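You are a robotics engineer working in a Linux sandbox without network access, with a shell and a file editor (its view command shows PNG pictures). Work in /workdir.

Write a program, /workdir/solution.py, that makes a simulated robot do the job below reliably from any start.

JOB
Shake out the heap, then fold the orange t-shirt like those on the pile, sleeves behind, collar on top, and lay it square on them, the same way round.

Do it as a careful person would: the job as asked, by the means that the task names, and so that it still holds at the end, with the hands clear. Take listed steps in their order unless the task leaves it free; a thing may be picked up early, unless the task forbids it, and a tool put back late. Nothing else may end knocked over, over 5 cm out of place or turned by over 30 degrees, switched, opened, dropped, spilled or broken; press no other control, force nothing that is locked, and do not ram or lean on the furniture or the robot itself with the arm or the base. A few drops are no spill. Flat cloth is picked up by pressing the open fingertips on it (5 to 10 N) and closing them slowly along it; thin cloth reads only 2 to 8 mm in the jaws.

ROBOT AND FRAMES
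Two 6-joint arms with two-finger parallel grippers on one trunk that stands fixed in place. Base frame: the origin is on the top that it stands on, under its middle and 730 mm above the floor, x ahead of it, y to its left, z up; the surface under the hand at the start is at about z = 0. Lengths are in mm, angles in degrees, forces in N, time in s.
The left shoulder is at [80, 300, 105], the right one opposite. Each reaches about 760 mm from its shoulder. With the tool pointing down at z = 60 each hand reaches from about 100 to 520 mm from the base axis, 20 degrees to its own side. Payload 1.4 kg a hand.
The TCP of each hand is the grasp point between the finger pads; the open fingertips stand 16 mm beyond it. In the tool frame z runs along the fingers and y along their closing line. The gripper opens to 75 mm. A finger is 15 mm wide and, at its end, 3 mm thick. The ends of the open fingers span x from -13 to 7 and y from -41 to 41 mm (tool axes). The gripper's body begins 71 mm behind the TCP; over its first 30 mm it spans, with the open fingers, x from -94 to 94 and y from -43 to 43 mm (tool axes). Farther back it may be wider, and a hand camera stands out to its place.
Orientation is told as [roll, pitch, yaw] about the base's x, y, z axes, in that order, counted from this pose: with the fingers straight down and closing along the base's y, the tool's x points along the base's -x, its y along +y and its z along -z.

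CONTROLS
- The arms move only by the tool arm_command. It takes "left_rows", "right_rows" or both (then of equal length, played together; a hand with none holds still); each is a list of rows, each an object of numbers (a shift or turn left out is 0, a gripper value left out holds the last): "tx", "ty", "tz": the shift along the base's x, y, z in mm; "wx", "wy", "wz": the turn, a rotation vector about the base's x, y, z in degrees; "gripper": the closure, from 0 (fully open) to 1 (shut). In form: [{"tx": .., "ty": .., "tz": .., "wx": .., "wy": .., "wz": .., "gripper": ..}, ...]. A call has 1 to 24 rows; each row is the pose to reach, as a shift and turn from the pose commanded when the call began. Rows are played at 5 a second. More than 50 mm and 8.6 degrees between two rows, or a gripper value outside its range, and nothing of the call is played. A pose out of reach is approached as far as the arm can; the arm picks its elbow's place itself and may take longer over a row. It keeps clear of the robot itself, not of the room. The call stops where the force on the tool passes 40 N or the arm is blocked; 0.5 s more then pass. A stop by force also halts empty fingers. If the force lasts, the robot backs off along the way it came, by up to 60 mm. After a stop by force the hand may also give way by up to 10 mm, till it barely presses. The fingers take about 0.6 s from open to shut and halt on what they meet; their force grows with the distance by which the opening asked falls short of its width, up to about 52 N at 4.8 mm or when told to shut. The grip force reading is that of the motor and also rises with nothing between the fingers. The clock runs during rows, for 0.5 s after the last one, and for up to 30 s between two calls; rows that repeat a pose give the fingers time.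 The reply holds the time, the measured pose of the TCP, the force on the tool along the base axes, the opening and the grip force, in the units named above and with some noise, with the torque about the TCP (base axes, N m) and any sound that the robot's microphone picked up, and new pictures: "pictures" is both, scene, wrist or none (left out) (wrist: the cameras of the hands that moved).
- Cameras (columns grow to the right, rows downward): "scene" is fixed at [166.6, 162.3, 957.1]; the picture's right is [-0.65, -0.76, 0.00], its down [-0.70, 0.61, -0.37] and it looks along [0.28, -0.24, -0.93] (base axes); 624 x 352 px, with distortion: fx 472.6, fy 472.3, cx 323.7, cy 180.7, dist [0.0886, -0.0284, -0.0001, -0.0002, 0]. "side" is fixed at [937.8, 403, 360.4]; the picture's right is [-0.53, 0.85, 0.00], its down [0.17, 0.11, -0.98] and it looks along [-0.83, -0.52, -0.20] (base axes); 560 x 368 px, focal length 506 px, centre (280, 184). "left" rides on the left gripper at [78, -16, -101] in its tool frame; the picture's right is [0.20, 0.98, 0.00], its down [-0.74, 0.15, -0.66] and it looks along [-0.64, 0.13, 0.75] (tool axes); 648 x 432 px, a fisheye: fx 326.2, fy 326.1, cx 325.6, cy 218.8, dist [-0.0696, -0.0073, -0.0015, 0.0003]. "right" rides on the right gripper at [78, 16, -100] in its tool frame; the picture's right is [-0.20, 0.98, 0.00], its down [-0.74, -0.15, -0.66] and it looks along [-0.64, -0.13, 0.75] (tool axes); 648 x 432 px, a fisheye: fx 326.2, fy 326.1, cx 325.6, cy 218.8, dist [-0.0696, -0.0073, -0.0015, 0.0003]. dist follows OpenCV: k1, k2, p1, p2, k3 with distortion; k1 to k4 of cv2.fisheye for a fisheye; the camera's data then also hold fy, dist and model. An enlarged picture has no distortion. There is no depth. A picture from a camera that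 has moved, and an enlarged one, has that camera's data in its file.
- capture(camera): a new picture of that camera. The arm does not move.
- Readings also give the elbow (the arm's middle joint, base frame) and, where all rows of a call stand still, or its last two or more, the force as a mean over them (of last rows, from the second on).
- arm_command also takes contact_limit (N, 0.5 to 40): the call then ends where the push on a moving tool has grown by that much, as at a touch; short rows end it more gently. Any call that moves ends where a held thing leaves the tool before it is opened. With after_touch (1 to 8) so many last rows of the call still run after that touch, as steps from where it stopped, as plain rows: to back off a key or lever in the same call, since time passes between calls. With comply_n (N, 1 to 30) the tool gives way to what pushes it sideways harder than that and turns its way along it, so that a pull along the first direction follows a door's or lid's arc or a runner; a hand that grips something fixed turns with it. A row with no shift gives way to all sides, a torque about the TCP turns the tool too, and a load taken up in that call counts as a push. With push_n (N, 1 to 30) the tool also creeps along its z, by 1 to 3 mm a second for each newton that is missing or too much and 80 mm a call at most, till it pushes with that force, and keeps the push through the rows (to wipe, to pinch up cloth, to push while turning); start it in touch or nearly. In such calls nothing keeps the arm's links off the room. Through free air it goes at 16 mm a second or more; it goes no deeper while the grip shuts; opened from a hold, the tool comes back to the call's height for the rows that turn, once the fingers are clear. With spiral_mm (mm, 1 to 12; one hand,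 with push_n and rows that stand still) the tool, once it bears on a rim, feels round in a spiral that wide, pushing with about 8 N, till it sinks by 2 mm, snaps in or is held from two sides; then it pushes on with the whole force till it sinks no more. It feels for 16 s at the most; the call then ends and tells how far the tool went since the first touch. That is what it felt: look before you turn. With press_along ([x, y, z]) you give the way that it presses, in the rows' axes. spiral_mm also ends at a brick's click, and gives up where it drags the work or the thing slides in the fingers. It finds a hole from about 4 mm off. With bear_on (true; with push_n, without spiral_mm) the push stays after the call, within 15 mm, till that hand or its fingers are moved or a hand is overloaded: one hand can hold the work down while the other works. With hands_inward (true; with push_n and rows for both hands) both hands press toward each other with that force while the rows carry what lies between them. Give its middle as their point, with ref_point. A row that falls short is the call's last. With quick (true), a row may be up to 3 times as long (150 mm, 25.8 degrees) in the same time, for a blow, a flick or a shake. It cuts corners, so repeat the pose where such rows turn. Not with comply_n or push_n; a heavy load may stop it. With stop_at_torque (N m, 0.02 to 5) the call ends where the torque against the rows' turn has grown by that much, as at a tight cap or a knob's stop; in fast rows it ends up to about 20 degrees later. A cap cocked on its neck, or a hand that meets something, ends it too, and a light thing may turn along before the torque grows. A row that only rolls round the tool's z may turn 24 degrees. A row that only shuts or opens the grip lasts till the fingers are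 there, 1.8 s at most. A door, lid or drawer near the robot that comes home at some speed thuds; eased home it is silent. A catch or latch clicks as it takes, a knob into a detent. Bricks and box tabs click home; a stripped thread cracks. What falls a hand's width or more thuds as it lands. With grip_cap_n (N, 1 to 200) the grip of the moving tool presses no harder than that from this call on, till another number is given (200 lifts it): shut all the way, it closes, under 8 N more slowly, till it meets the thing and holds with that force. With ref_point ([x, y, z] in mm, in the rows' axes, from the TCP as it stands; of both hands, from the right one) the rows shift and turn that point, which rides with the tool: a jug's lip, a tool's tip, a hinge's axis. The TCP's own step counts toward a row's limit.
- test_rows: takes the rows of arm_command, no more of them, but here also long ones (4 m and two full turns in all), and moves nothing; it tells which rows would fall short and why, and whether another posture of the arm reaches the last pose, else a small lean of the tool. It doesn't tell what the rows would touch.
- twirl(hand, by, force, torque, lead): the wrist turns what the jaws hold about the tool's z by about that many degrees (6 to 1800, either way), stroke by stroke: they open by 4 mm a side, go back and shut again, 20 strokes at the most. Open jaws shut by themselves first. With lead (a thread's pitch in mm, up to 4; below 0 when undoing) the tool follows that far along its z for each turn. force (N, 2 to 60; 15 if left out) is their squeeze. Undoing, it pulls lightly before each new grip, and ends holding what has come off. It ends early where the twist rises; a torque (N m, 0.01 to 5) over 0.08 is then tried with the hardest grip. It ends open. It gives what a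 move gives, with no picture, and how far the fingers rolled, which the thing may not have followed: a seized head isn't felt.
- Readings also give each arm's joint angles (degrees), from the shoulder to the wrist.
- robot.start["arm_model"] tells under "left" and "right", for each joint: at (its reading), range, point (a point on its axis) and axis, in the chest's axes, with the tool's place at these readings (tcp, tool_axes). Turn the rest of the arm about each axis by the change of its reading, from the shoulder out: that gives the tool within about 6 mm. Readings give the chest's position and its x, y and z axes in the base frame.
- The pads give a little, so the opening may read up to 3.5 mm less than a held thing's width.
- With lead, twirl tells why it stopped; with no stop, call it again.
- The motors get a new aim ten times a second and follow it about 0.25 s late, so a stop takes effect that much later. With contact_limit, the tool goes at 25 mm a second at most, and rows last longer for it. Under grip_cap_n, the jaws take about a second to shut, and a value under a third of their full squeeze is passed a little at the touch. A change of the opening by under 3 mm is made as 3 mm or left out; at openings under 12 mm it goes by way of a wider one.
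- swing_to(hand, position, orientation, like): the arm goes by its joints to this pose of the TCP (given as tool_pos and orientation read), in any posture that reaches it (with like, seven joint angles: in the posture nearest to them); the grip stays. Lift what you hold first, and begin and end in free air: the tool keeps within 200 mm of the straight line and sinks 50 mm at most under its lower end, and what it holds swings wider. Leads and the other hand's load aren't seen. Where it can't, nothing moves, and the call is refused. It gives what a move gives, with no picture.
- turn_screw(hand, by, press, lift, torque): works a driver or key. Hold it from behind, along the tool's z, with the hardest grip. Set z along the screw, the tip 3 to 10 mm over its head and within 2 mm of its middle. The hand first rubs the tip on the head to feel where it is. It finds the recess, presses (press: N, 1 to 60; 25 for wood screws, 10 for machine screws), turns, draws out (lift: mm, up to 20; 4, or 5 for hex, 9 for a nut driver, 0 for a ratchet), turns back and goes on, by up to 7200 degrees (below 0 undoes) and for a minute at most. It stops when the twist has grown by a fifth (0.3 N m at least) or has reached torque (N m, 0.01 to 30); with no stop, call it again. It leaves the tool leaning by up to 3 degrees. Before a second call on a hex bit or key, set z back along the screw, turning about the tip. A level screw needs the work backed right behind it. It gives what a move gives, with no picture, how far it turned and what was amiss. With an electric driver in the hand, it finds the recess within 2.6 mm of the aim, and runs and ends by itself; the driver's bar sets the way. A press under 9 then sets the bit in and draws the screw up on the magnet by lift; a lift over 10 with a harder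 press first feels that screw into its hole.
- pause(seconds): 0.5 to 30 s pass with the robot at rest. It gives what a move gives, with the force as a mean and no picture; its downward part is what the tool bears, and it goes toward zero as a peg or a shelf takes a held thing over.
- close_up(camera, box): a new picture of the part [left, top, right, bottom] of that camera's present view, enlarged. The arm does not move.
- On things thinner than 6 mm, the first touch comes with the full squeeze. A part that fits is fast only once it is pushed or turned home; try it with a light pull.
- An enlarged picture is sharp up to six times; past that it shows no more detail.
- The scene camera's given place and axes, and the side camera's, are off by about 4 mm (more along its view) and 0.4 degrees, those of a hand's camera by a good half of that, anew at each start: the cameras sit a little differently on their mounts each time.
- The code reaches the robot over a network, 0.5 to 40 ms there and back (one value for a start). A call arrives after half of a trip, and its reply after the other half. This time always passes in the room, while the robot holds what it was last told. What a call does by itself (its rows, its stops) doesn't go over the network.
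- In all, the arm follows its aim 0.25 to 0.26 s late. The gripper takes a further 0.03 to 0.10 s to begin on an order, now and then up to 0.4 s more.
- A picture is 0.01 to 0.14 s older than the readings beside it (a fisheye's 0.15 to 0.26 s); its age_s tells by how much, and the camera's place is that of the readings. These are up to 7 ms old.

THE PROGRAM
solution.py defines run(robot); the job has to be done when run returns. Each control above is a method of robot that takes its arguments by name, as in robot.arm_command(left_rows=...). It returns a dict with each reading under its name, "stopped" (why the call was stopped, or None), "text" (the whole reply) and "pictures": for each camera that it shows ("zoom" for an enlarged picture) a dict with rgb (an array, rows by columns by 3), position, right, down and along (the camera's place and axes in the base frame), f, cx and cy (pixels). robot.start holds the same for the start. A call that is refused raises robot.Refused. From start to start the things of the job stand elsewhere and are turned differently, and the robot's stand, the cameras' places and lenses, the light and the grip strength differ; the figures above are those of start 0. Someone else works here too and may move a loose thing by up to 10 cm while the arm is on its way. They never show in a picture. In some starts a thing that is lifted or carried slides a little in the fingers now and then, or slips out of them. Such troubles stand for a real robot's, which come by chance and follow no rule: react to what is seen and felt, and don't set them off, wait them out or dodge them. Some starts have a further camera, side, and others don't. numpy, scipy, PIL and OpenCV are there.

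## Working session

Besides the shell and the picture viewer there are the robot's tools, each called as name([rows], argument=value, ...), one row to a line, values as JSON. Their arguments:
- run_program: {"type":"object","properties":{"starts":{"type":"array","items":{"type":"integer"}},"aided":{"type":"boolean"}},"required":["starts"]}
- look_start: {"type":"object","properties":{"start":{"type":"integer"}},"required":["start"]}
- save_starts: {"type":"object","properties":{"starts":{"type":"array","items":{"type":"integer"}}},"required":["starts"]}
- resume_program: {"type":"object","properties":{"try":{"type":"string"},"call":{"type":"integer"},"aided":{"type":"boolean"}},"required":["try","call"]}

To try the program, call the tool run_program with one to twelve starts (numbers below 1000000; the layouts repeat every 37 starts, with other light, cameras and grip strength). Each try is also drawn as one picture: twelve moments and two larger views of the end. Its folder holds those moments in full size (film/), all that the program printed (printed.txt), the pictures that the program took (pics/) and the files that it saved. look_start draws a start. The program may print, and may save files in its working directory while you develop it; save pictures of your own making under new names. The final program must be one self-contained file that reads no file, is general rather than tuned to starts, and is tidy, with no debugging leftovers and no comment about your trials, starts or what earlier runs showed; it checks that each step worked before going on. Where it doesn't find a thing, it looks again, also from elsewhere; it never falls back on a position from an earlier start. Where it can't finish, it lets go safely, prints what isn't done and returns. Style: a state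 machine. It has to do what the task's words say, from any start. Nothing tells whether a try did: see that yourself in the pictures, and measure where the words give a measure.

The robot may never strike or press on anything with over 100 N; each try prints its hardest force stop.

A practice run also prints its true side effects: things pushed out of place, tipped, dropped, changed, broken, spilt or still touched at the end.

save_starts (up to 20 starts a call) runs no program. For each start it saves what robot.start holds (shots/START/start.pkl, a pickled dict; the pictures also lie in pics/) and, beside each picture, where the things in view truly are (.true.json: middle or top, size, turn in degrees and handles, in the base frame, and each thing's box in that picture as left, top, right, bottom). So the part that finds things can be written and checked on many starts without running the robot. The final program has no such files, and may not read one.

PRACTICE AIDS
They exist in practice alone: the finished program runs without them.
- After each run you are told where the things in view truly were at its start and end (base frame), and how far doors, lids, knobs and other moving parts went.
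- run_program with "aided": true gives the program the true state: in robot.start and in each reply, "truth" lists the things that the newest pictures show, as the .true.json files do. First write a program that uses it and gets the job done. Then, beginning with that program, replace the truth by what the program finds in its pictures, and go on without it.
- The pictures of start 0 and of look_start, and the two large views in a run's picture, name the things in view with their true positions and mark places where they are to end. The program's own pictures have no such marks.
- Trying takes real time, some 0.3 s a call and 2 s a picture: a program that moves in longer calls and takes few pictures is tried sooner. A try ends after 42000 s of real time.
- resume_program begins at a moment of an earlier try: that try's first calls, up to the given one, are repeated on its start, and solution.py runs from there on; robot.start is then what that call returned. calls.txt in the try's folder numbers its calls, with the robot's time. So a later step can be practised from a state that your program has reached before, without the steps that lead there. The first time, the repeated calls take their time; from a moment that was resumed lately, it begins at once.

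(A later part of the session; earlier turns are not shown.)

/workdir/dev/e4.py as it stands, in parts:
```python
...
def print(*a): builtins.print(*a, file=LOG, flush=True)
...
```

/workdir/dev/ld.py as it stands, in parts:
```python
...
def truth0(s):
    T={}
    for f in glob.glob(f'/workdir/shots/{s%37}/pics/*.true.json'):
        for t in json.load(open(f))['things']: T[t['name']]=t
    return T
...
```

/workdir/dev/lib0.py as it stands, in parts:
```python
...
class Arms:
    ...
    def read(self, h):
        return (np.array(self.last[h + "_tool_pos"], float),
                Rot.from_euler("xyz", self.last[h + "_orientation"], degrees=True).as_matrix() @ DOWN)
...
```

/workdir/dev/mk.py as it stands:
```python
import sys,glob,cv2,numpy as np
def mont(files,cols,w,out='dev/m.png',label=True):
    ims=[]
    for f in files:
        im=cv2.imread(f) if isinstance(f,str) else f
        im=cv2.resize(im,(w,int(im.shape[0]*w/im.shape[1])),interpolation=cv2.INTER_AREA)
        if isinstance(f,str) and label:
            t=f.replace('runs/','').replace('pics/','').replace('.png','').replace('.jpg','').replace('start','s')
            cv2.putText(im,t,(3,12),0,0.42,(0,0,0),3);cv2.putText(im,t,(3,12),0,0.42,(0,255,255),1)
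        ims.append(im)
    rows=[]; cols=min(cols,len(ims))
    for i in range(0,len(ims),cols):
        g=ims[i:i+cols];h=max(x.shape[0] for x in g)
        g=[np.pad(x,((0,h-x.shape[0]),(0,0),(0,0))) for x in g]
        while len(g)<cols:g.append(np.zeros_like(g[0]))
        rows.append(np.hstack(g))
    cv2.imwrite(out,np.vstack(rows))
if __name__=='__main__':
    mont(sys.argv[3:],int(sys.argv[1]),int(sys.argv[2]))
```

View /workdir/dev/m.png

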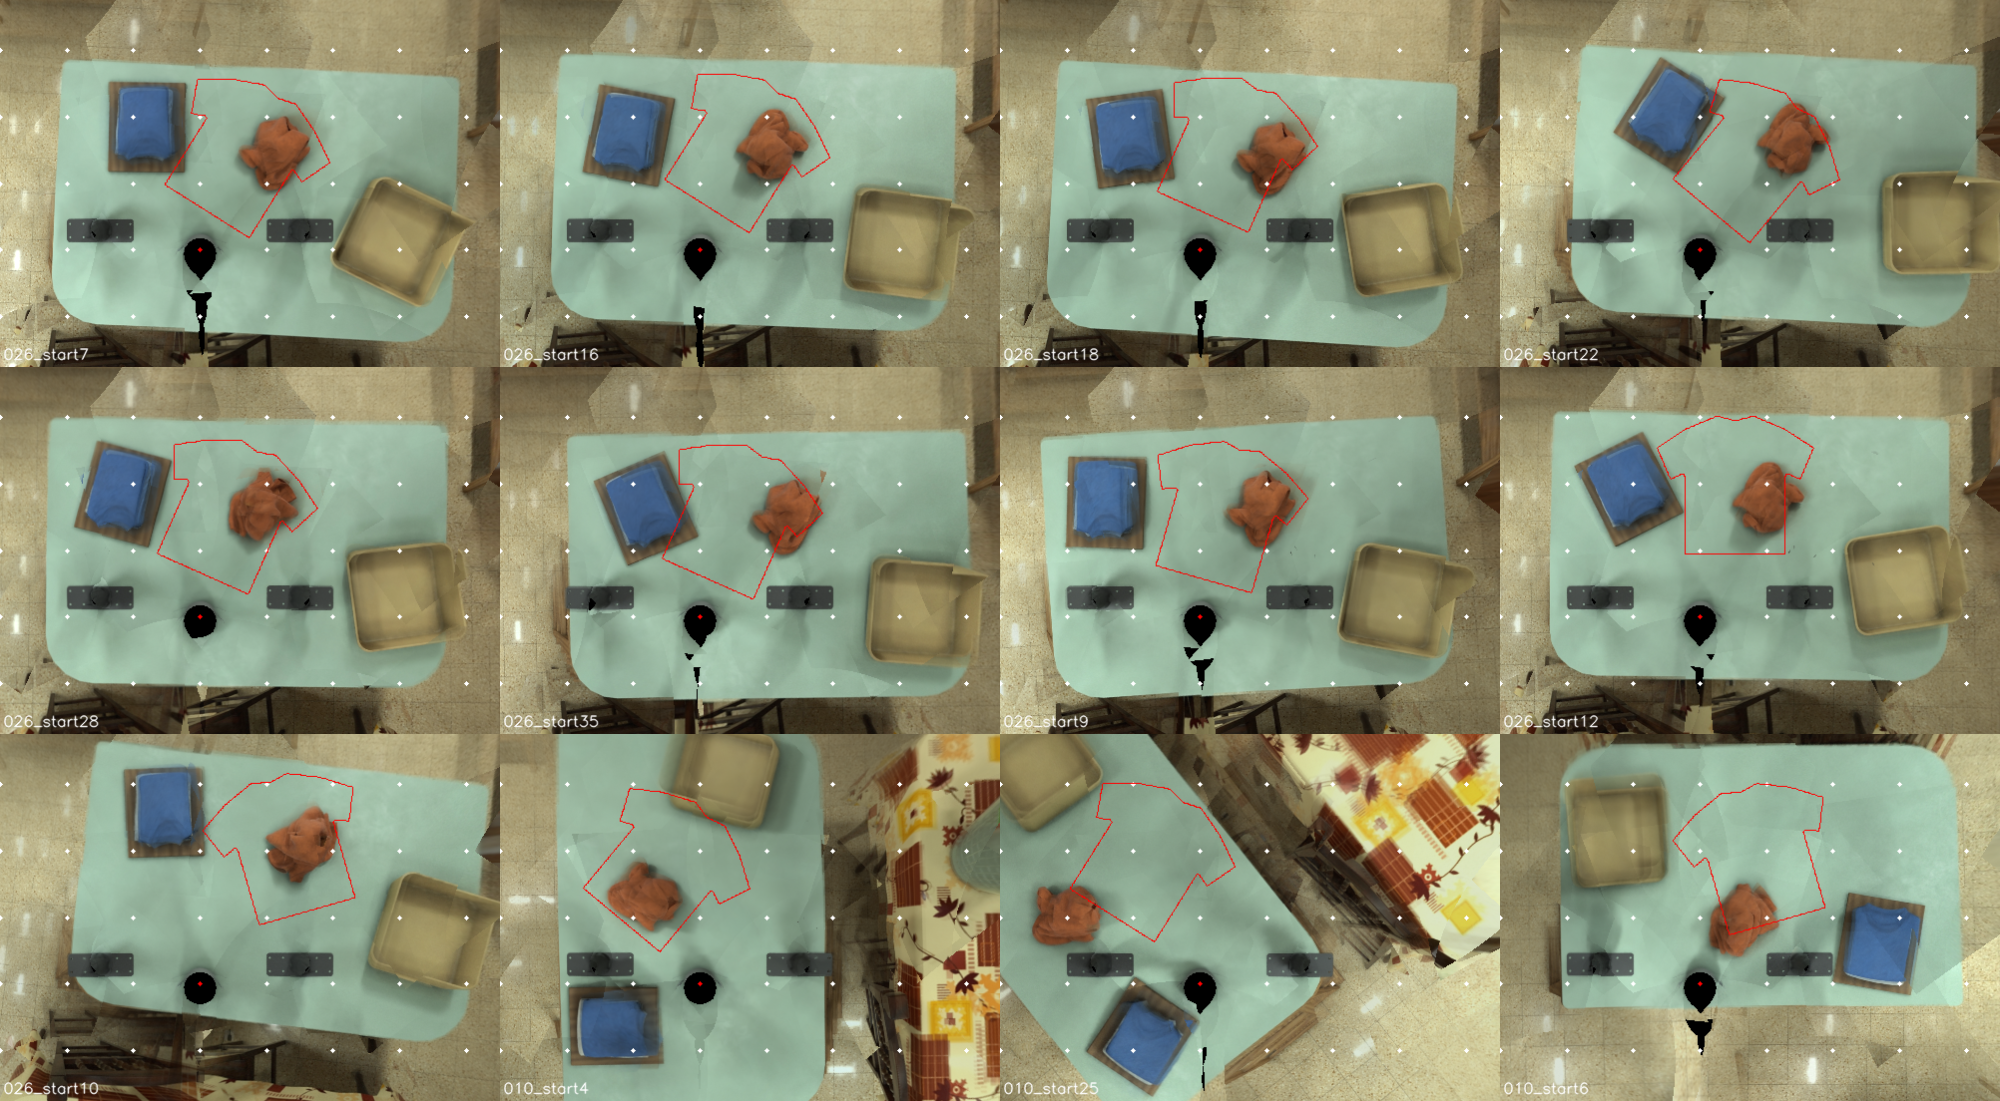

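```bash
cd /workdir; tail -62 runs/026_start2/log.txt | cut -c1-230; python3 - <<'E'
exec(open('/workdir/dev/ld.py').read())
for k,v in truth0(0).items(): print(k,v)
E
```

```text
  #181 t=324.0 (+2.1, 7 rows, real 3445) l [179, 503, 343] F[0, 0, 0] w0.0 r [484, -163, 128] F[1, 0, 0] w27.2  
  #182 t=326.8 (+2.8, 11 rows, real 3447) l [303, -77, 363] F[1, -1, 2] w0.0 r [178, -504, 340] F[0, -1, 1] w0.0  
  #184 t=329.3 (+2.5, 10 rows, real 3449) l [180, 506, 344] F[1, 0, 2] w0.0 r [545, -197, 298] F[-1, 1, -1] w0.0  
  #186 t=331.3 (+2.0, 7 rows, real 3451) l [180, 506, 344] F[1, 1, 2] w0.0 r [335, -406, 279] F[0, -1, 0] w0.0  
BODY [179, -215] 12 len 394 k 4.1 [80, 84, 85, 85, 84, 79, 73] [151, 150, 154, 153, 154, 170, 178]
LOOK 7 7 #187 fold_sides  call 187 area 93020 {'own_corners': [[216, -351, 12], [197, -177, 12], [452, -129, 12], [496, -292, 1]], 'neck': [572, -126, 2], 'top_z': 42, 'lies_open': 0.65}
PINCH [('r', (0, 0, 0), (0, 0, 0), 0.5)]
  #188 t=336.3 (+5.0, 21 rows, real 3466) l [180, 506, 344] F[2, 0, 0] w0.0 r [256, -347, 18] F[1, 0, 4] w2.2  
  #189 t=337.0 (+0.7, 1 rows, real 3471) l [180, 506, 344] F[1, 0, 1] w0.0 r [255, -346, 19] F[0, 0, 1] w2.2  
  #190 t=340.1 (+3.1, 13 rows, real 3498) l [180, 506, 344] F[1, 0, 1] w0.0 r [234, -222, 30] F[1, 0, 0] w2.0  
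  #191 t=342.2 (+2.1, 7 rows, real 3514) l [180, 506, 344] F[0, 0, 1] w0.0 r [224, -203, 128] F[0, -1, -1] w26.0  
  #192 t=344.6 (+2.4, 9 rows, real 3515) l [180, 506, 344] F[1, 0, 1] w0.0 r [400, -132, 287] F[-1, 0, -1] w0.0  
  #194 t=346.4 (+1.8, 6 rows, real 3517) l [180, 506, 344] F[0, 0, 1] w0.0 r [335, -408, 281] F[0, -1, 0] w0.0  
  #196 t=347.9 (+1.5, 5 rows, real 3519) l [180, 506, 344] F[1, 0, 0] w0.0 r [555, -308, 283] F[-1, 0, -1] w0.0  
BODY [177, -214] 11 len 394 k 3.3 [80, 85, 86, 86, 86, 78, 73] [80, 79, 83, 87, 125, 149, 153]
LOOK 8 8 #197 fold_sides  call 197 area 74648 {'own_corners': [[190, -240, 15], [193, -173, 12], [452, -129, 12], [470, -275, 1]], 'neck': [571, -130, 4], 'top_z': 42, 'lies_open': 0.53}
PINCH [('r', (0, -10, 0), (0, -10, 0), 0.6)]
  #198 t=358.2 (+10.3, 21 rows, real 3577) l [180, 506, 344] F[1, 0, 0] w0.0 r [502, -305, 17] F[0, 0, 5] w3.7  
  #199 t=358.9 (+0.7, 1 rows, real 3583) l [180, 506, 344] F[1, 0, 1] w0.0 r [503, -305, 20] F[2, -1, 1] w3.7  
  #200 t=361.4 (+2.5, 10 rows, real 3608) l [180, 506, 344] F[0, -1, 1] w0.0 r [490, -159, 38] F[2, 1, -1] w3.6  
  #201 t=363.6 (+2.2, 7 rows, real 3625) l [180, 506, 344] F[1, 0, 1] w0.0 r [482, -137, 132] F[4, 3, 2] w27.6  
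  #202 t=366.2 (+2.6, 10 rows, real 3627) l [180, 506, 344] F[1, 0, 1] w0.0 r [294, -252, 258] F[0, 0, 0] w0.0  
  #204 t=367.7 (+1.5, 5 rows, real 3629) l [180, 506, 344] F[0, 0, 1] w0.0 r [401, -131, 287] F[-1, -1, -2] w0.0  
  #206 t=369.5 (+1.8, 6 rows, real 3631) l [180, 506, 344] F[0, 0, 1] w0.0 r [558, -308, 281] F[0, 0, 0] w0.0  
BODY [179, -214] 12 len 392 k 3.2 [81, 85, 86, 87, 87, 78, 73] [80, 79, 84, 88, 87, 83, 85]
STATE fold_sides -> FOLD_HEM call 207 t 370 real 3632 cpu 0.3
BODY [179, -214] 12 len 393 k 3.2 [80, 85, 86, 87, 87, 78, 73] [80, 79, 84, 88, 87, 83, 85]
LOOK 9 9 #207 fold_hem  call 207 area 65572 {'own_corners': [[194, -239, 16], [193, -173, 12], [441, -113, 12], [488, -207, 25]], 'neck': [571, -129, 2], 'top_z': 38, 'lies_open': 0.47}
PINCH [('l', (15, -30, 0), (30, -50, -15), 12.8), ('r', (15, 20, 0), (15, -20, 30), 7.2)]
  #208 t=376.1 (+6.6, 24 rows, real 3657) l [155, -152, 27] F[-1, 2, 9] w44.4 r [192, -274, 20] F[0, 0, 3] w45.0  
  #209 t=383.0 (+6.9, 5 rows, real 3768) l [157, -154, 26] F[-1, 1, 7] w3.1 r [192, -272, 18] F[1, 0, 4] w3.0  
  #210 t=383.7 (+0.7, 1 rows, real 3779) l [159, -155, 29] F[-1, 1, 1] w3.0 r [193, -271, 20] F[1, 0, 2] w3.0  
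  #211 t=388.2 (+4.5, 20 rows, real 3839) l [484, -76, 55] F[1, 0, -1] w2.9 r [511, -200, 50] F[-4, -2, -2] w2.9  
  #212 t=390.8 (+2.6, 9 rows, real 3871) l [507, -70, 135] F[2, -2, 0] w26.9 r [535, -196, 136] F[-5, -1, -3] w26.9  
STATE fold_hem -> STACK call 212 t 391 real 3871 cpu 1.2
  #213 t=393.8 (+3.0, 12 rows, real 3873) l [180, 505, 344] F[0, 0, 0] w0.0 r [504, -156, 255] F[0, 0, 0] w0.0  
  #215 t=396.6 (+2.8, 11 rows, real 3876) l [180, 505, 344] F[1, 0, 0] w0.0 r [338, -164, 213] F[1, 0, 1] w0.0  
  #216 t=398.5 (+1.9, 7 rows, real 3878) l [180, 505, 344] F[1, 1, 1] w0.0 r [310, -159, 230] F[1, 0, 0] w0.0  
  #218 t=401.1 (+2.6, 10 rows, real 3880) l [180, 505, 344] F[0, 1, 0] w0.0 r [413, -197, 237] F[-1, 0, 0] w0.0  
  #219 t=403.4 (+2.3, 9 rows, real 3882) l [180, 505, 344] F[0, 1, 2] w0.0 r [558, -308, 283] F[0, 1, 0] w0.0  
PACKET [358, -180] 9.7 [215, 177] fill 0.90
LOOK 10 10 #220 stack  call 220 area 33952 {'own_corners': [[513, -181, 21], [504, -113, 35], [431, -114, 11], [479, -205, 12]], 'neck': [562, -125, 2], 'top_z': 63, 'lies_open': 0.26}
  #221 t=405.7 (+2.3, 8 rows, real 3884) l [546, 198, 299] F[0, -1, 0] w0.0 r [178, -504, 342] F[0, 0, 0] w0.0  
  #223 t=407.4 (+1.7, 6 rows, real 3886) l [335, 314, 242] F[1, 1, 1] w0.0 r [178, -504, 342] F[1, 0, 1] w0.0  
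  #225 t=409.1 (+1.7, 6 rows, real 3888) l [425, 68, 242] F[-3, 1, -2] w0.0 r [178, -504, 342] F[-1, 0, 1] w0.0  
PILE [409, 172] 20.9 ('truth at', [1, 1], -0.9)
PINCH [('r', (15, 20, 0), (15, 30, 30), 8.2), ('l', (0, -20, 0), (0, -10, 0), 3.2)]
  #227 t=415.5 (+6.4, 24 rows, real 3920) l [350, -114, 27] F[-1, 1, 7] w51.5 r [382, -242, 20] F[0, -1, 8] w52.2  
  #228 t=422.4 (+6.9, 5 rows, real 4070) l [353, -117, 26] F[0, -1, 7] w7.2 r [383, -238, 20] F[0, 0, 7] w7.8  
  #229 t=423.1 (+0.7, 1 rows, real 4092) l [355, -118, 31] F[-2, 4, 1] w7.0 r [384, -238, 23] F[-1, 0, 2] w7.7  
  #230 t=428.4 (+5.3, 24 rows, real 4188) l [284, 164, 319] F[-1, -1, 2] w6.9 r [336, 36, 308] F[2, 1, 1] w7.4  
  #231 t=431.5 (+3.1, 13 rows, real 4247) l [460, 263, 99] F[-3, 0, -1] w6.8 r [506, 138, 97] F[-4, -2, -1] w7.4  
  #232 t=434.1 (+2.6, 9 rows, real 4279) l [478, 275, 155] F[-4, 0, -2] w30.8 r [525, 145, 148] F[-3, -2, -1] w31.4  
STATE stack -> CHECK call 232 t 434 real 4279 cpu 1.5
  #233 t=437.3 (+3.2, 13 rows, real 4282) l [586, 294, 308] F[1, 0, 1] w0.0 r [178, -504, 343] F[1, 1, -1] w0.0  
  #235 t=439.0 (+1.7, 6 rows, real 4284) l [281, 253, 305] F[1, 0, 1] w0.0 r [178, -504, 343] F[0, 0, 0] w0.0  
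  #237 t=440.6 (+1.6, 5 rows, real 4286) l [321, 245, 294] F[0, 0, 2] w0.0 r [178, -504, 343] F[1, 0, 0] w0.0  
  #239 t=443.4 (+2.8, 11 rows, real 4288) l [181, 503, 340] F[0, 0, -1] w0.0 r [490, 51, 369] F[-2, -3, -2] w0.0  
OVERHANG far,left,near,right [17, -4, -13, 9] med [14, -8, -24, -3] collar 18 2.6 False ([[-11, -55, 58], [-53, 56, 55], [6, 61, 75], [-15, -53, 69]], [-86, 12], 94.0)
STATE check -> SHAKE_OUT call 240 t 443 real 4289 cpu 0.3
HALT checked
LOOK 11 11 #240 check  call 240 area 37488 {'own_corners': [[419, 116, 58], [339, 205, 55], [393, 231, 75], [414, 117, 69]], 'neck': [324, 152, 51], 'top_z': 94, 'lies_open': 0.26}
orange t-shirt {'name': 'orange t-shirt', 'centre': [396.0, -240.0, 32.0], 'corners': [[277.0, -244.0, 12.0], [417.0, -336.0, 13.0], [495.0, -244.0, 35.0], [373.0, -130.0, 30.0]], 'top_z': 102.0, 'own_corners': [[386.0, -284.0, 2.0], [380.0, -221.0, 1.0], [374.0, -143.0, 1.0], [458.0, -262.0, 1.0]], 'lies_open': 0.2, 'neck': [379.0, -210.0, 51.0]}
folded blue t-shirt {'name': 'folded blue t-shirt', 'centre': [431.0, 169.0, 39.0], 'size': [189.0, 229.0, 21.0], 'yaw': 108.0, 'tilt': 0, 'foot_top_z': [29.0, 50.0], 'box': [18, -44, 292, 272]}
folded white t-shirt {'name': 'folded white t-shirt', 'centre': [429.0, 171.0, 18.0], 'size': [189.0, 229.0, 21.0], 'yaw': 105.0, 'tilt': 0, 'foot_top_z': [6.0, 30.0], 'box': [45, -31, 295, 240]}
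linen board {'name': 'linen board', 'centre': [431.0, 175.0, 4.0], 'size': [230.0, 270.0, 8.0], 'yaw': 107.0, 'tilt': 0, 'foot_top_z': [0.0, 8.0], 'box': [6, -72, 324, 251]}
small wash basket {'name': 'small wash basket', 'centre': [172.0, -657.0, 33.0], 'size': [260.0, 280.0, 66.0], 'yaw': 94.0, 'tilt': 0, 'foot_top_z': [0.0, 66.0]}
```

```bash
cd /workdir; for r in 020 021 022 024 025; do ls -d runs/${r}_*; ls runs/${r}_*/ | tr '\n' ' '; echo; done; cat dev/gl.py dev/g1.py dev/g2.py dev/g3.py
```

```text
runs/020_start31
calls.txt film film.png log.txt look00.pkl look01.pkl p00_side.jpg p01_side.jpg pics printed.txt solution.py v00.jpg v01.jpg 
runs/021_start31
calls.txt film film.png log.txt look00.pkl pics printed.txt solution.py v00.jpg 
runs/022_start31
calls.txt film film.png log.txt pics printed.txt solution.py 
runs/024_start31
calls.txt film film.png log.txt look00.pkl look01.pkl look02.pkl p00_side.jpg p01_side.jpg p02_side.jpg p03_side.jpg p04_side.jpg p05_side.jpg p06_side.jpg p07_side.jpg p08_scene.jpg p08_side.jpg p90.jpg p91.jpg pics printed.txt solution.py v00.jpg v01.jpg v02.jpg 
runs/025_start31
calls.txt film film.png log.txt look00.pkl look01.pkl look02.pkl look03.pkl look04.pkl look05.pkl look06.pkl p00_side.jpg p01_side.jpg p02_side.jpg p03_side.jpg p04_side.jpg p05_side.jpg p06_side.jpg p07_side.jpg p08_side.jpg p09_scene.jpg p09_side.jpg p90.jpg p91.jpg pics printed.txt solution.py v00.jpg v01.jpg v02.jpg v03.jpg v04.jpg v05.jpg v06.jpg 
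def job_of(robot, pile, body=None, around=None):
    rig, eyes, table, hands = resumed(robot); j = Job.__new__(Job); r0 = robot.start
    j.__init__(robot); j.rig, j.eyes, j.table, j.hands = rig, eyes, table, hands
    j.pile = Frame(np.array(pile[:2], float), pile[2])
    if body:
        f = Frame(np.array(body[:2], float), body[2]); j.around = f.place([[0, 100], [0, -100], [420, 100], [420, -100]]); j.body = trace_body(j.look(5.), f); j.tucks = 1
    return j
def end_at(s, f, v, way):
    L = f.local(s.outline); sel = abs(L[:, 1] - v) < 4; return s.outline[sel][(way * L[sel, 0]).argmax()]
def carry_snap(robot, hands, plan, cuts, pace):
    hands.pinch(plan)
    for a, b in zip([3] + cuts, cuts + [-3]):
        hands.advance(plan, slice(a, b), pace); hands.check_hold(plan); snap(robot, ('side',))
    log('WIDTHS', [hands.rig.width(h) for h in plan]); hands.let_go(plan)
def final(robot, j):
    inspect_pile(j.eyes, j.pile); snap(robot)
def main(robot, rig, eyes, table, hands):
    rig.travel({h: np.array([0., 10, 75, 70, 90, 0]) for h in HANDS}); rig.stay(2); rig.flush(); R = np.random.default_rng(1); out = []
    def sample(h, p):
        axes = turn(2, R.uniform(0, 360)) @ turn(1, R.uniform(0, 50)) @ turn(2, R.uniform(0, 360)) @ FINGERS_DOWN
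        return NOMINAL[h].joints(p, axes)
    def test(qs, kind):
        ways = {h: np.linspace(rig.aim[h], qs.get(h, rig.aim[h]), 13)[1:] for h in HANDS}; B = {h: NOMINAL[h].balls(ways[h]) for h in HANDS}
        g = np.minimum.reduce([arms_gap(*B.values())] + [NOMINAL[h].own_gap(B[h]) for h in HANDS])
        if not -15 < g[-1] < 50 or g[:-1].min() < g[-1] + 5: return 0
        rows = {}
        for h in qs:
            p, a = NOMINAL[h].pose(ways[h]); o, oa = rig.commanded[h]
            rows[h + '_rows'] = [dict(zip(("tx", "ty", "tz", "wx", "wy", "wz"), r)) for r in np.c_[p - o, Rotation.from_matrix(a @ oa.T).as_rotvec(degrees=True)].tolist()]
        out.append((kind, {h: w.tolist() for h, w in ways.items()}, robot.test_rows(**rows)['text'])); return 1
    for kind, N in (('hands', 300), ('cross', 200), ('self', 300)):
        n = 0; t0 = time.time()
        while n < N and time.time() - t0 < 200:
            if kind == 'hands':
                c = R.uniform([120, -280, 20], [550, 280, 200]); d = at_height(heading(R.uniform(50, 130)) * R.uniform(45, 120), 0.); qs = dict(left=sample('left', c + d), right=sample('right', c - d))
            elif kind == 'cross':
                qs = dict(left=sample('left', R.uniform([100, -280, 20], [260, -120, 150])), right=PARK if R.random() < .4 else sample('right', R.uniform([160, -450, 20], [300, -300, 150])))
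            else:
                qs = dict(left=sample('left', R.uniform([-280, -60, 20], [230, 400, 250])))
            if not np.isnan(list(qs.values())).any(): n += test(qs, kind)
        log(kind, n, time.time() - t0)
    pickle.dump(out, open('tests.pkl', 'wb'))
def main(robot):
    j = job_of(robot, (431, 249, 1.2)); f = Frame(np.array([156., -183.]), 18.); j.around = f.place([[0, 200], [0, -200], [420, 240], [420, -240]]); j.body = trace_body(j.look(), f)
    for i in range(5):
        tip = next_tuck(j.body)
        if tip is None: break
        j.hands.make(plan_tuck(j.hands, j.body, tip), GENTLE); j.body = trace_body(j.look(5.), j.body.frame)
    carry_snap(robot, j.hands, plan_double(j.hands, j.body), [7], 30.)
    p = trace_packet(j.look(10.), j.body.frame); log('PACKET', p.frame, p.length, p.width, 'call', robot.n)
    plan = min(filter(None, (j.hands.plan({'left': s}) for s in corner_strokes('left', p, j.pile))), key=cost_of)
    carry_snap(robot, j.hands, plan, [6, 8, 12, 15, 17, 19], 34.); final(robot, j)
def main(robot):
    j = job_of(robot, (431, 249, 1.2)); final(robot, j)
```

```bash
cd /workdir; python3 dev/mk.py 5 400 runs/024_start31/v0[01].jpg runs/024_start31/p0[1-7]_side.jpg runs/024_start31/p90.jpg runs/025_start31/v05.jpg runs/025_start31/p0[2-8]_side.jpg runs/025_start31/p90.jpg  runs/025_start31/v06.jpg
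```

```text
(no output)
```

View /workdir/dev/m.png

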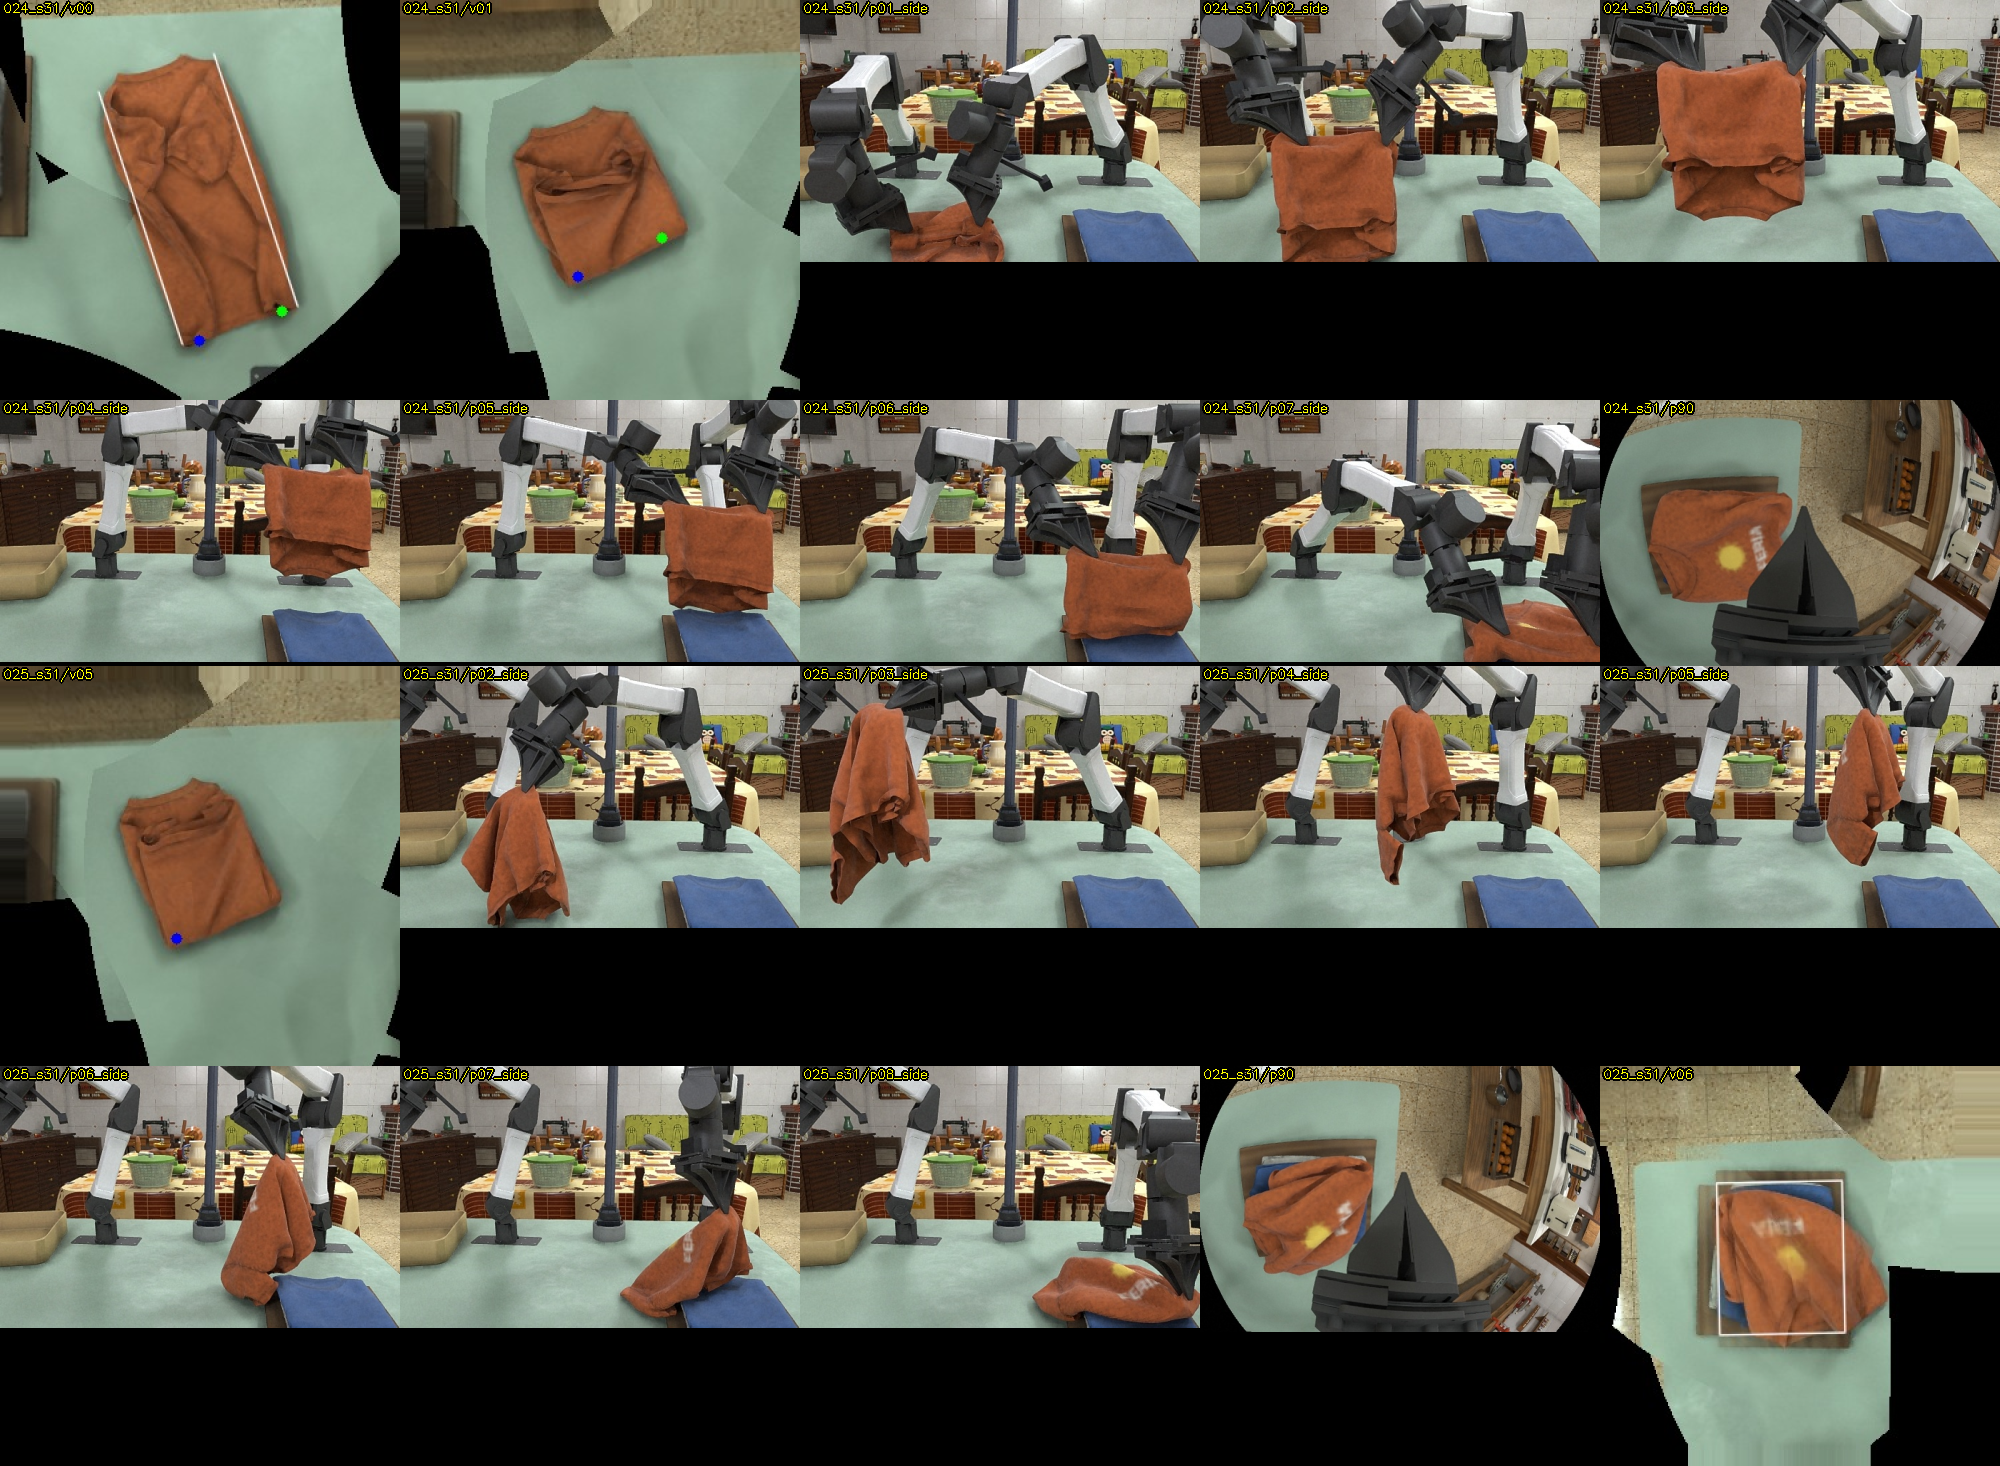

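```bash
cd /workdir; cat runs/020_start31/log.txt | cut -c1-200 | tail -30; ls runs/020_start31/film; tail -30 runs/020_start31/solution.py | cut -c1-250; ls -d runs/01[1-8]*
```

```text
  #21 t=402.4 (+2.8, 11 rows, real 228) l [176, 502, 342] F[0, 0, 0] w0.0 r [199, -166, 206] F[-1, 0, -2] w0.0  
  #22 t=404.1 (+1.7, 6 rows, real 229) l [176, 502, 342] F[0, 0, -1] w0.0 r [195, -140, 240] F[-1, 1, 0] w0.0  
PACKET Frame(origin=array([ 380.5, -114.5]), bearing=18.458471958395968) [178, -104, 106]
LOOK 1 1 #23   call 23 area 32896 {'own_corners': [[527, -81, 39], [498, -32, 40], [445, -53, 5], [418, -79, 13]], 'neck': [540, -57, 2], 'top_z': 56, 'lies_open': 0.25}
PINCH [('l', (0, -30, 0), (0, -10, 15), 4.7), ('r', (15, -10, 0), (15, -20, -45), 7.8)]
  #24 t=407.4 (+3.3, 11 rows, real 233) l [429, 76, 173] F[-2, 0, 0] w51.6 r [359, -191, 158] F[0, -1, -2] w51.8  
  #25 t=412.4 (+5.0, 18 rows, real 276) l [377, -47, 32] F[0, 0, 1] w12.2 r [407, -178, 32] F[-2, 0, 0] w11.6 STOPPED stopped in row 17 (left hand): the held thing left the tool; the commanded pose is
Traceback (most recent call last):
  File "solution.py", line 1458, in run
    try: main(robot)
         ~~~~^^^^^^^
  File "solution.py", line 1499, in main
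    carry_snap(robot, j.hands, plan, [6, 8, 11, 13, 15], 34.); final(robot, j)
    ~~~~~~~~~~^^^^^^^^^^^^^^^^^^^^^^^^^^^^^^^^^^^^^^^^^^^^^^^
  File "solution.py", line 1473, in carry_snap
    hands.pinch(plan)
    ~~~~~~~~~~~^^^^^^
  File "solution.py", line 1419, in new
    def new(*a, **k): return f(old, *a, **k)
                             ~^^^^^^^^^^^^^^
  File "solution.py", line 1438, in _
    flush_look([o.stroke.way[0] for o in plan.values()]); log('PINCH', brief(plan)); return old(self, plan, *a)
                                                                                            ~~~^^^^^^^^^^^^^^^^
  File "solution.py", line 762, in pinch
    self.rig.flush()
    ~~~~~~~~~~~~~~^^
  File "solution.py", line 435, in flush
    raise Setback(f"a move ended early: {self.reply['stopped'] or 'out of reach'}")
<run_path>.Setback: a move ended early: stopped in row 17 (left hand): the held thing left the tool; the commanded pose is now the measured one

00_0s.png
01_19s.png
02_42s.png
03_62s.png
04_79s.png
05_107s.png
06_131s.png
07_199s.png
08_239s.png
09_282s.png
10_353s.png
11_412s.png
    L = f.local(s.outline); sel = abs(L[:, 1] - v) < 4; return s.outline[sel][(way * L[sel, 0]).argmax()]
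def carry_snap(robot, hands, plan, cuts, pace):
    hands.pinch(plan)
    for a, b in zip([3] + cuts, cuts + [-3]):
        hands.advance(plan, slice(a, b), pace); hands.check_hold(plan); snap(robot, ('side',))
    log('WIDTHS', [hands.rig.width(h) for h in plan]); hands.let_go(plan)
def final(robot, j):
    j.around = j.pile.place(CORNERS * (FOLDED_HALF + 15.0)); s = j.look(PILE_TOP + 9.); L = j.pile.local(s.outline)
    PEND[0][3].append(j.pile.place((CORNERS * FOLDED_HALF)[[0, 1, 2, 3, 0]])); T = robot.truth['orange t-shirt']
    log('OVERHANG far,left,near,right', R0((np.array([L.max(0), -L.min(0)]) - FOLDED_HALF).ravel()), 'corners', R0(j.pile.local(np.array(T['own_corners']))), 'neck', R0(j.pile.local(T['neck']))); snap(robot)
    for i, v in enumerate(s.views[:2]): cv2.imwrite('p9%d.jpg' % i, v.rgb[..., ::-1])
def pair(points, middles, facings, **k):
    st = abreast(middles, np.broadcast_to(facings, len(middles)) * 1., norm(points[0] - points[1]), **k)
    for s, p in zip(st.values(), points): s.way[0, :2] = p
    return st
def hem_over(robot, j):
    b = j.body; f = b.frame; ax = heading(f.bearing); P = np.array([end_at(b.sight, f, v, -1) + 10 * ax for v in (66, -66)])
    way = arc(at_height(P.mean(0), 3.), at_height(f.place([b.length - 42, 0]), 26.), 135.)
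    plan = j.hands.plan(pair(P, way, f.bearing, slant=np.linspace(9, -15, 9), wipe=at_height(25 * ax, 3.))); carry_snap(robot, j.hands, plan, [7], 30.)
    s = j.look(10.); u, v = f.local(s.points).T; u0 = np.percentile(u, 1); f = Frame(f.place([u0, v[u < u0 + 60].mean()]), f.bearing); log('PACKET', f, R0([u.max() - u0, v.min(), v.max()]))
    return s, f
def main(robot):
    j = job_of(robot, (431, 249, 1.2), (156, -183, 18.)); s, f = hem_over(robot, j); ax = heading(f.bearing)
    P = np.array([end_at(s, f, v, -1) + 10 * ax for v in (70, -70)])
    lift = np.array([[0, 3], [15, 60], [60, 140], [130, 200], [190, 260], [190, 330]], float)
    K = np.array([[-125, 270], [-118, 228], [-95, 195], [-55, 160], [-5, 122], [45, 84], [85, 50], [103, 24]], float)
    a = at_height(P.mean(0) + np.outer(lift[:, 0], ax), lift[:, 1]); b = at_height(j.pile.place(K * [1, 0]), 50 + K[:, 1]); M = np.vstack([a, np.linspace(a[-1], b[0], 4)[1:-1], b])
    plan = j.hands.plan(pair(P, M, np.interp(np.arange(16), [5, 8], [f.bearing, j.pile.bearing]), slant=np.interp(np.arange(16), [0, 15], [15, 0]), opening=52., wipe=at_height(22 * heading(j.pile.bearing), 3.)))
    carry_snap(robot, j.hands, plan, [6, 8, 11, 13, 15], 34.); final(robot, j)
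STATE = b'c-rl~37l2co$tFyB;BU3t!;ObzG`BU&byk)=+z7$Ge`l-JR?If6ckedMKQ=E0wQ3E2nB*7AOb3rh{~h_Dk4U`L6aE#+{8p<ye+=#)6Tov@A3Ms_uFUhefHY(+J|$h&N=(HejoJI8TVP=-}<lr+Gnk`7hbUTh6_ce%x}25{%@y_A6+-2wrYBV@z({Ds>aqenD<YaKE7`Jl$wTN4OdsRoBr>aS5&l{cHah+2P)c4?3KBvs=j&c
runs/011_start31
runs/012_start31
runs/013_start31
runs/014_start31
runs/015_start31
runs/016_start31
runs/017_start31
runs/018_start31
```

```bash
cd /workdir; for r in 015 016 017 018; do ls runs/${r}_*/*.jpg | xargs -n1 basename | tr '\n' ' '; echo; grep -E "PINCH|WIDTH" runs/${r}_*/log.txt | cut -c1-120; done
```

```text
p00_side.jpg p01_side.jpg p02_side.jpg p03_side.jpg p04_side.jpg p05_side.jpg p06_scene.jpg p06_side.jpg p90.jpg p91.jpg v00.jpg v01.jpg v02.jpg 
p00_side.jpg p01_side.jpg p02_side.jpg p03_side.jpg p04_side.jpg p05_side.jpg p06_scene.jpg p06_side.jpg p90.jpg p91.jpg v00.jpg v01.jpg 
p00_side.jpg p01_side.jpg p02_side.jpg p03_side.jpg p04_side.jpg p05_side.jpg p06_scene.jpg p06_side.jpg p90.jpg p91.jpg v00.jpg v01.jpg 
p00_side.jpg p01_side.jpg p02_side.jpg p03_side.jpg p04_side.jpg p05_side.jpg p06_scene.jpg p06_side.jpg p90.jpg p91.jpg v00.jpg v01.jpg 
```

```bash
cd /workdir; F=""; for r in 015 016 017 018; do d=runs/${r}_start31; F="$F $(ls $d/v*.jpg | tail -2 | head -1) $d/p01_side.jpg $d/p02_side.jpg $d/p04_side.jpg $(ls $d/v*.jpg | tail -1)"; done; python3 dev/mk.py 5 360 $F
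```

```text
(no output)
```

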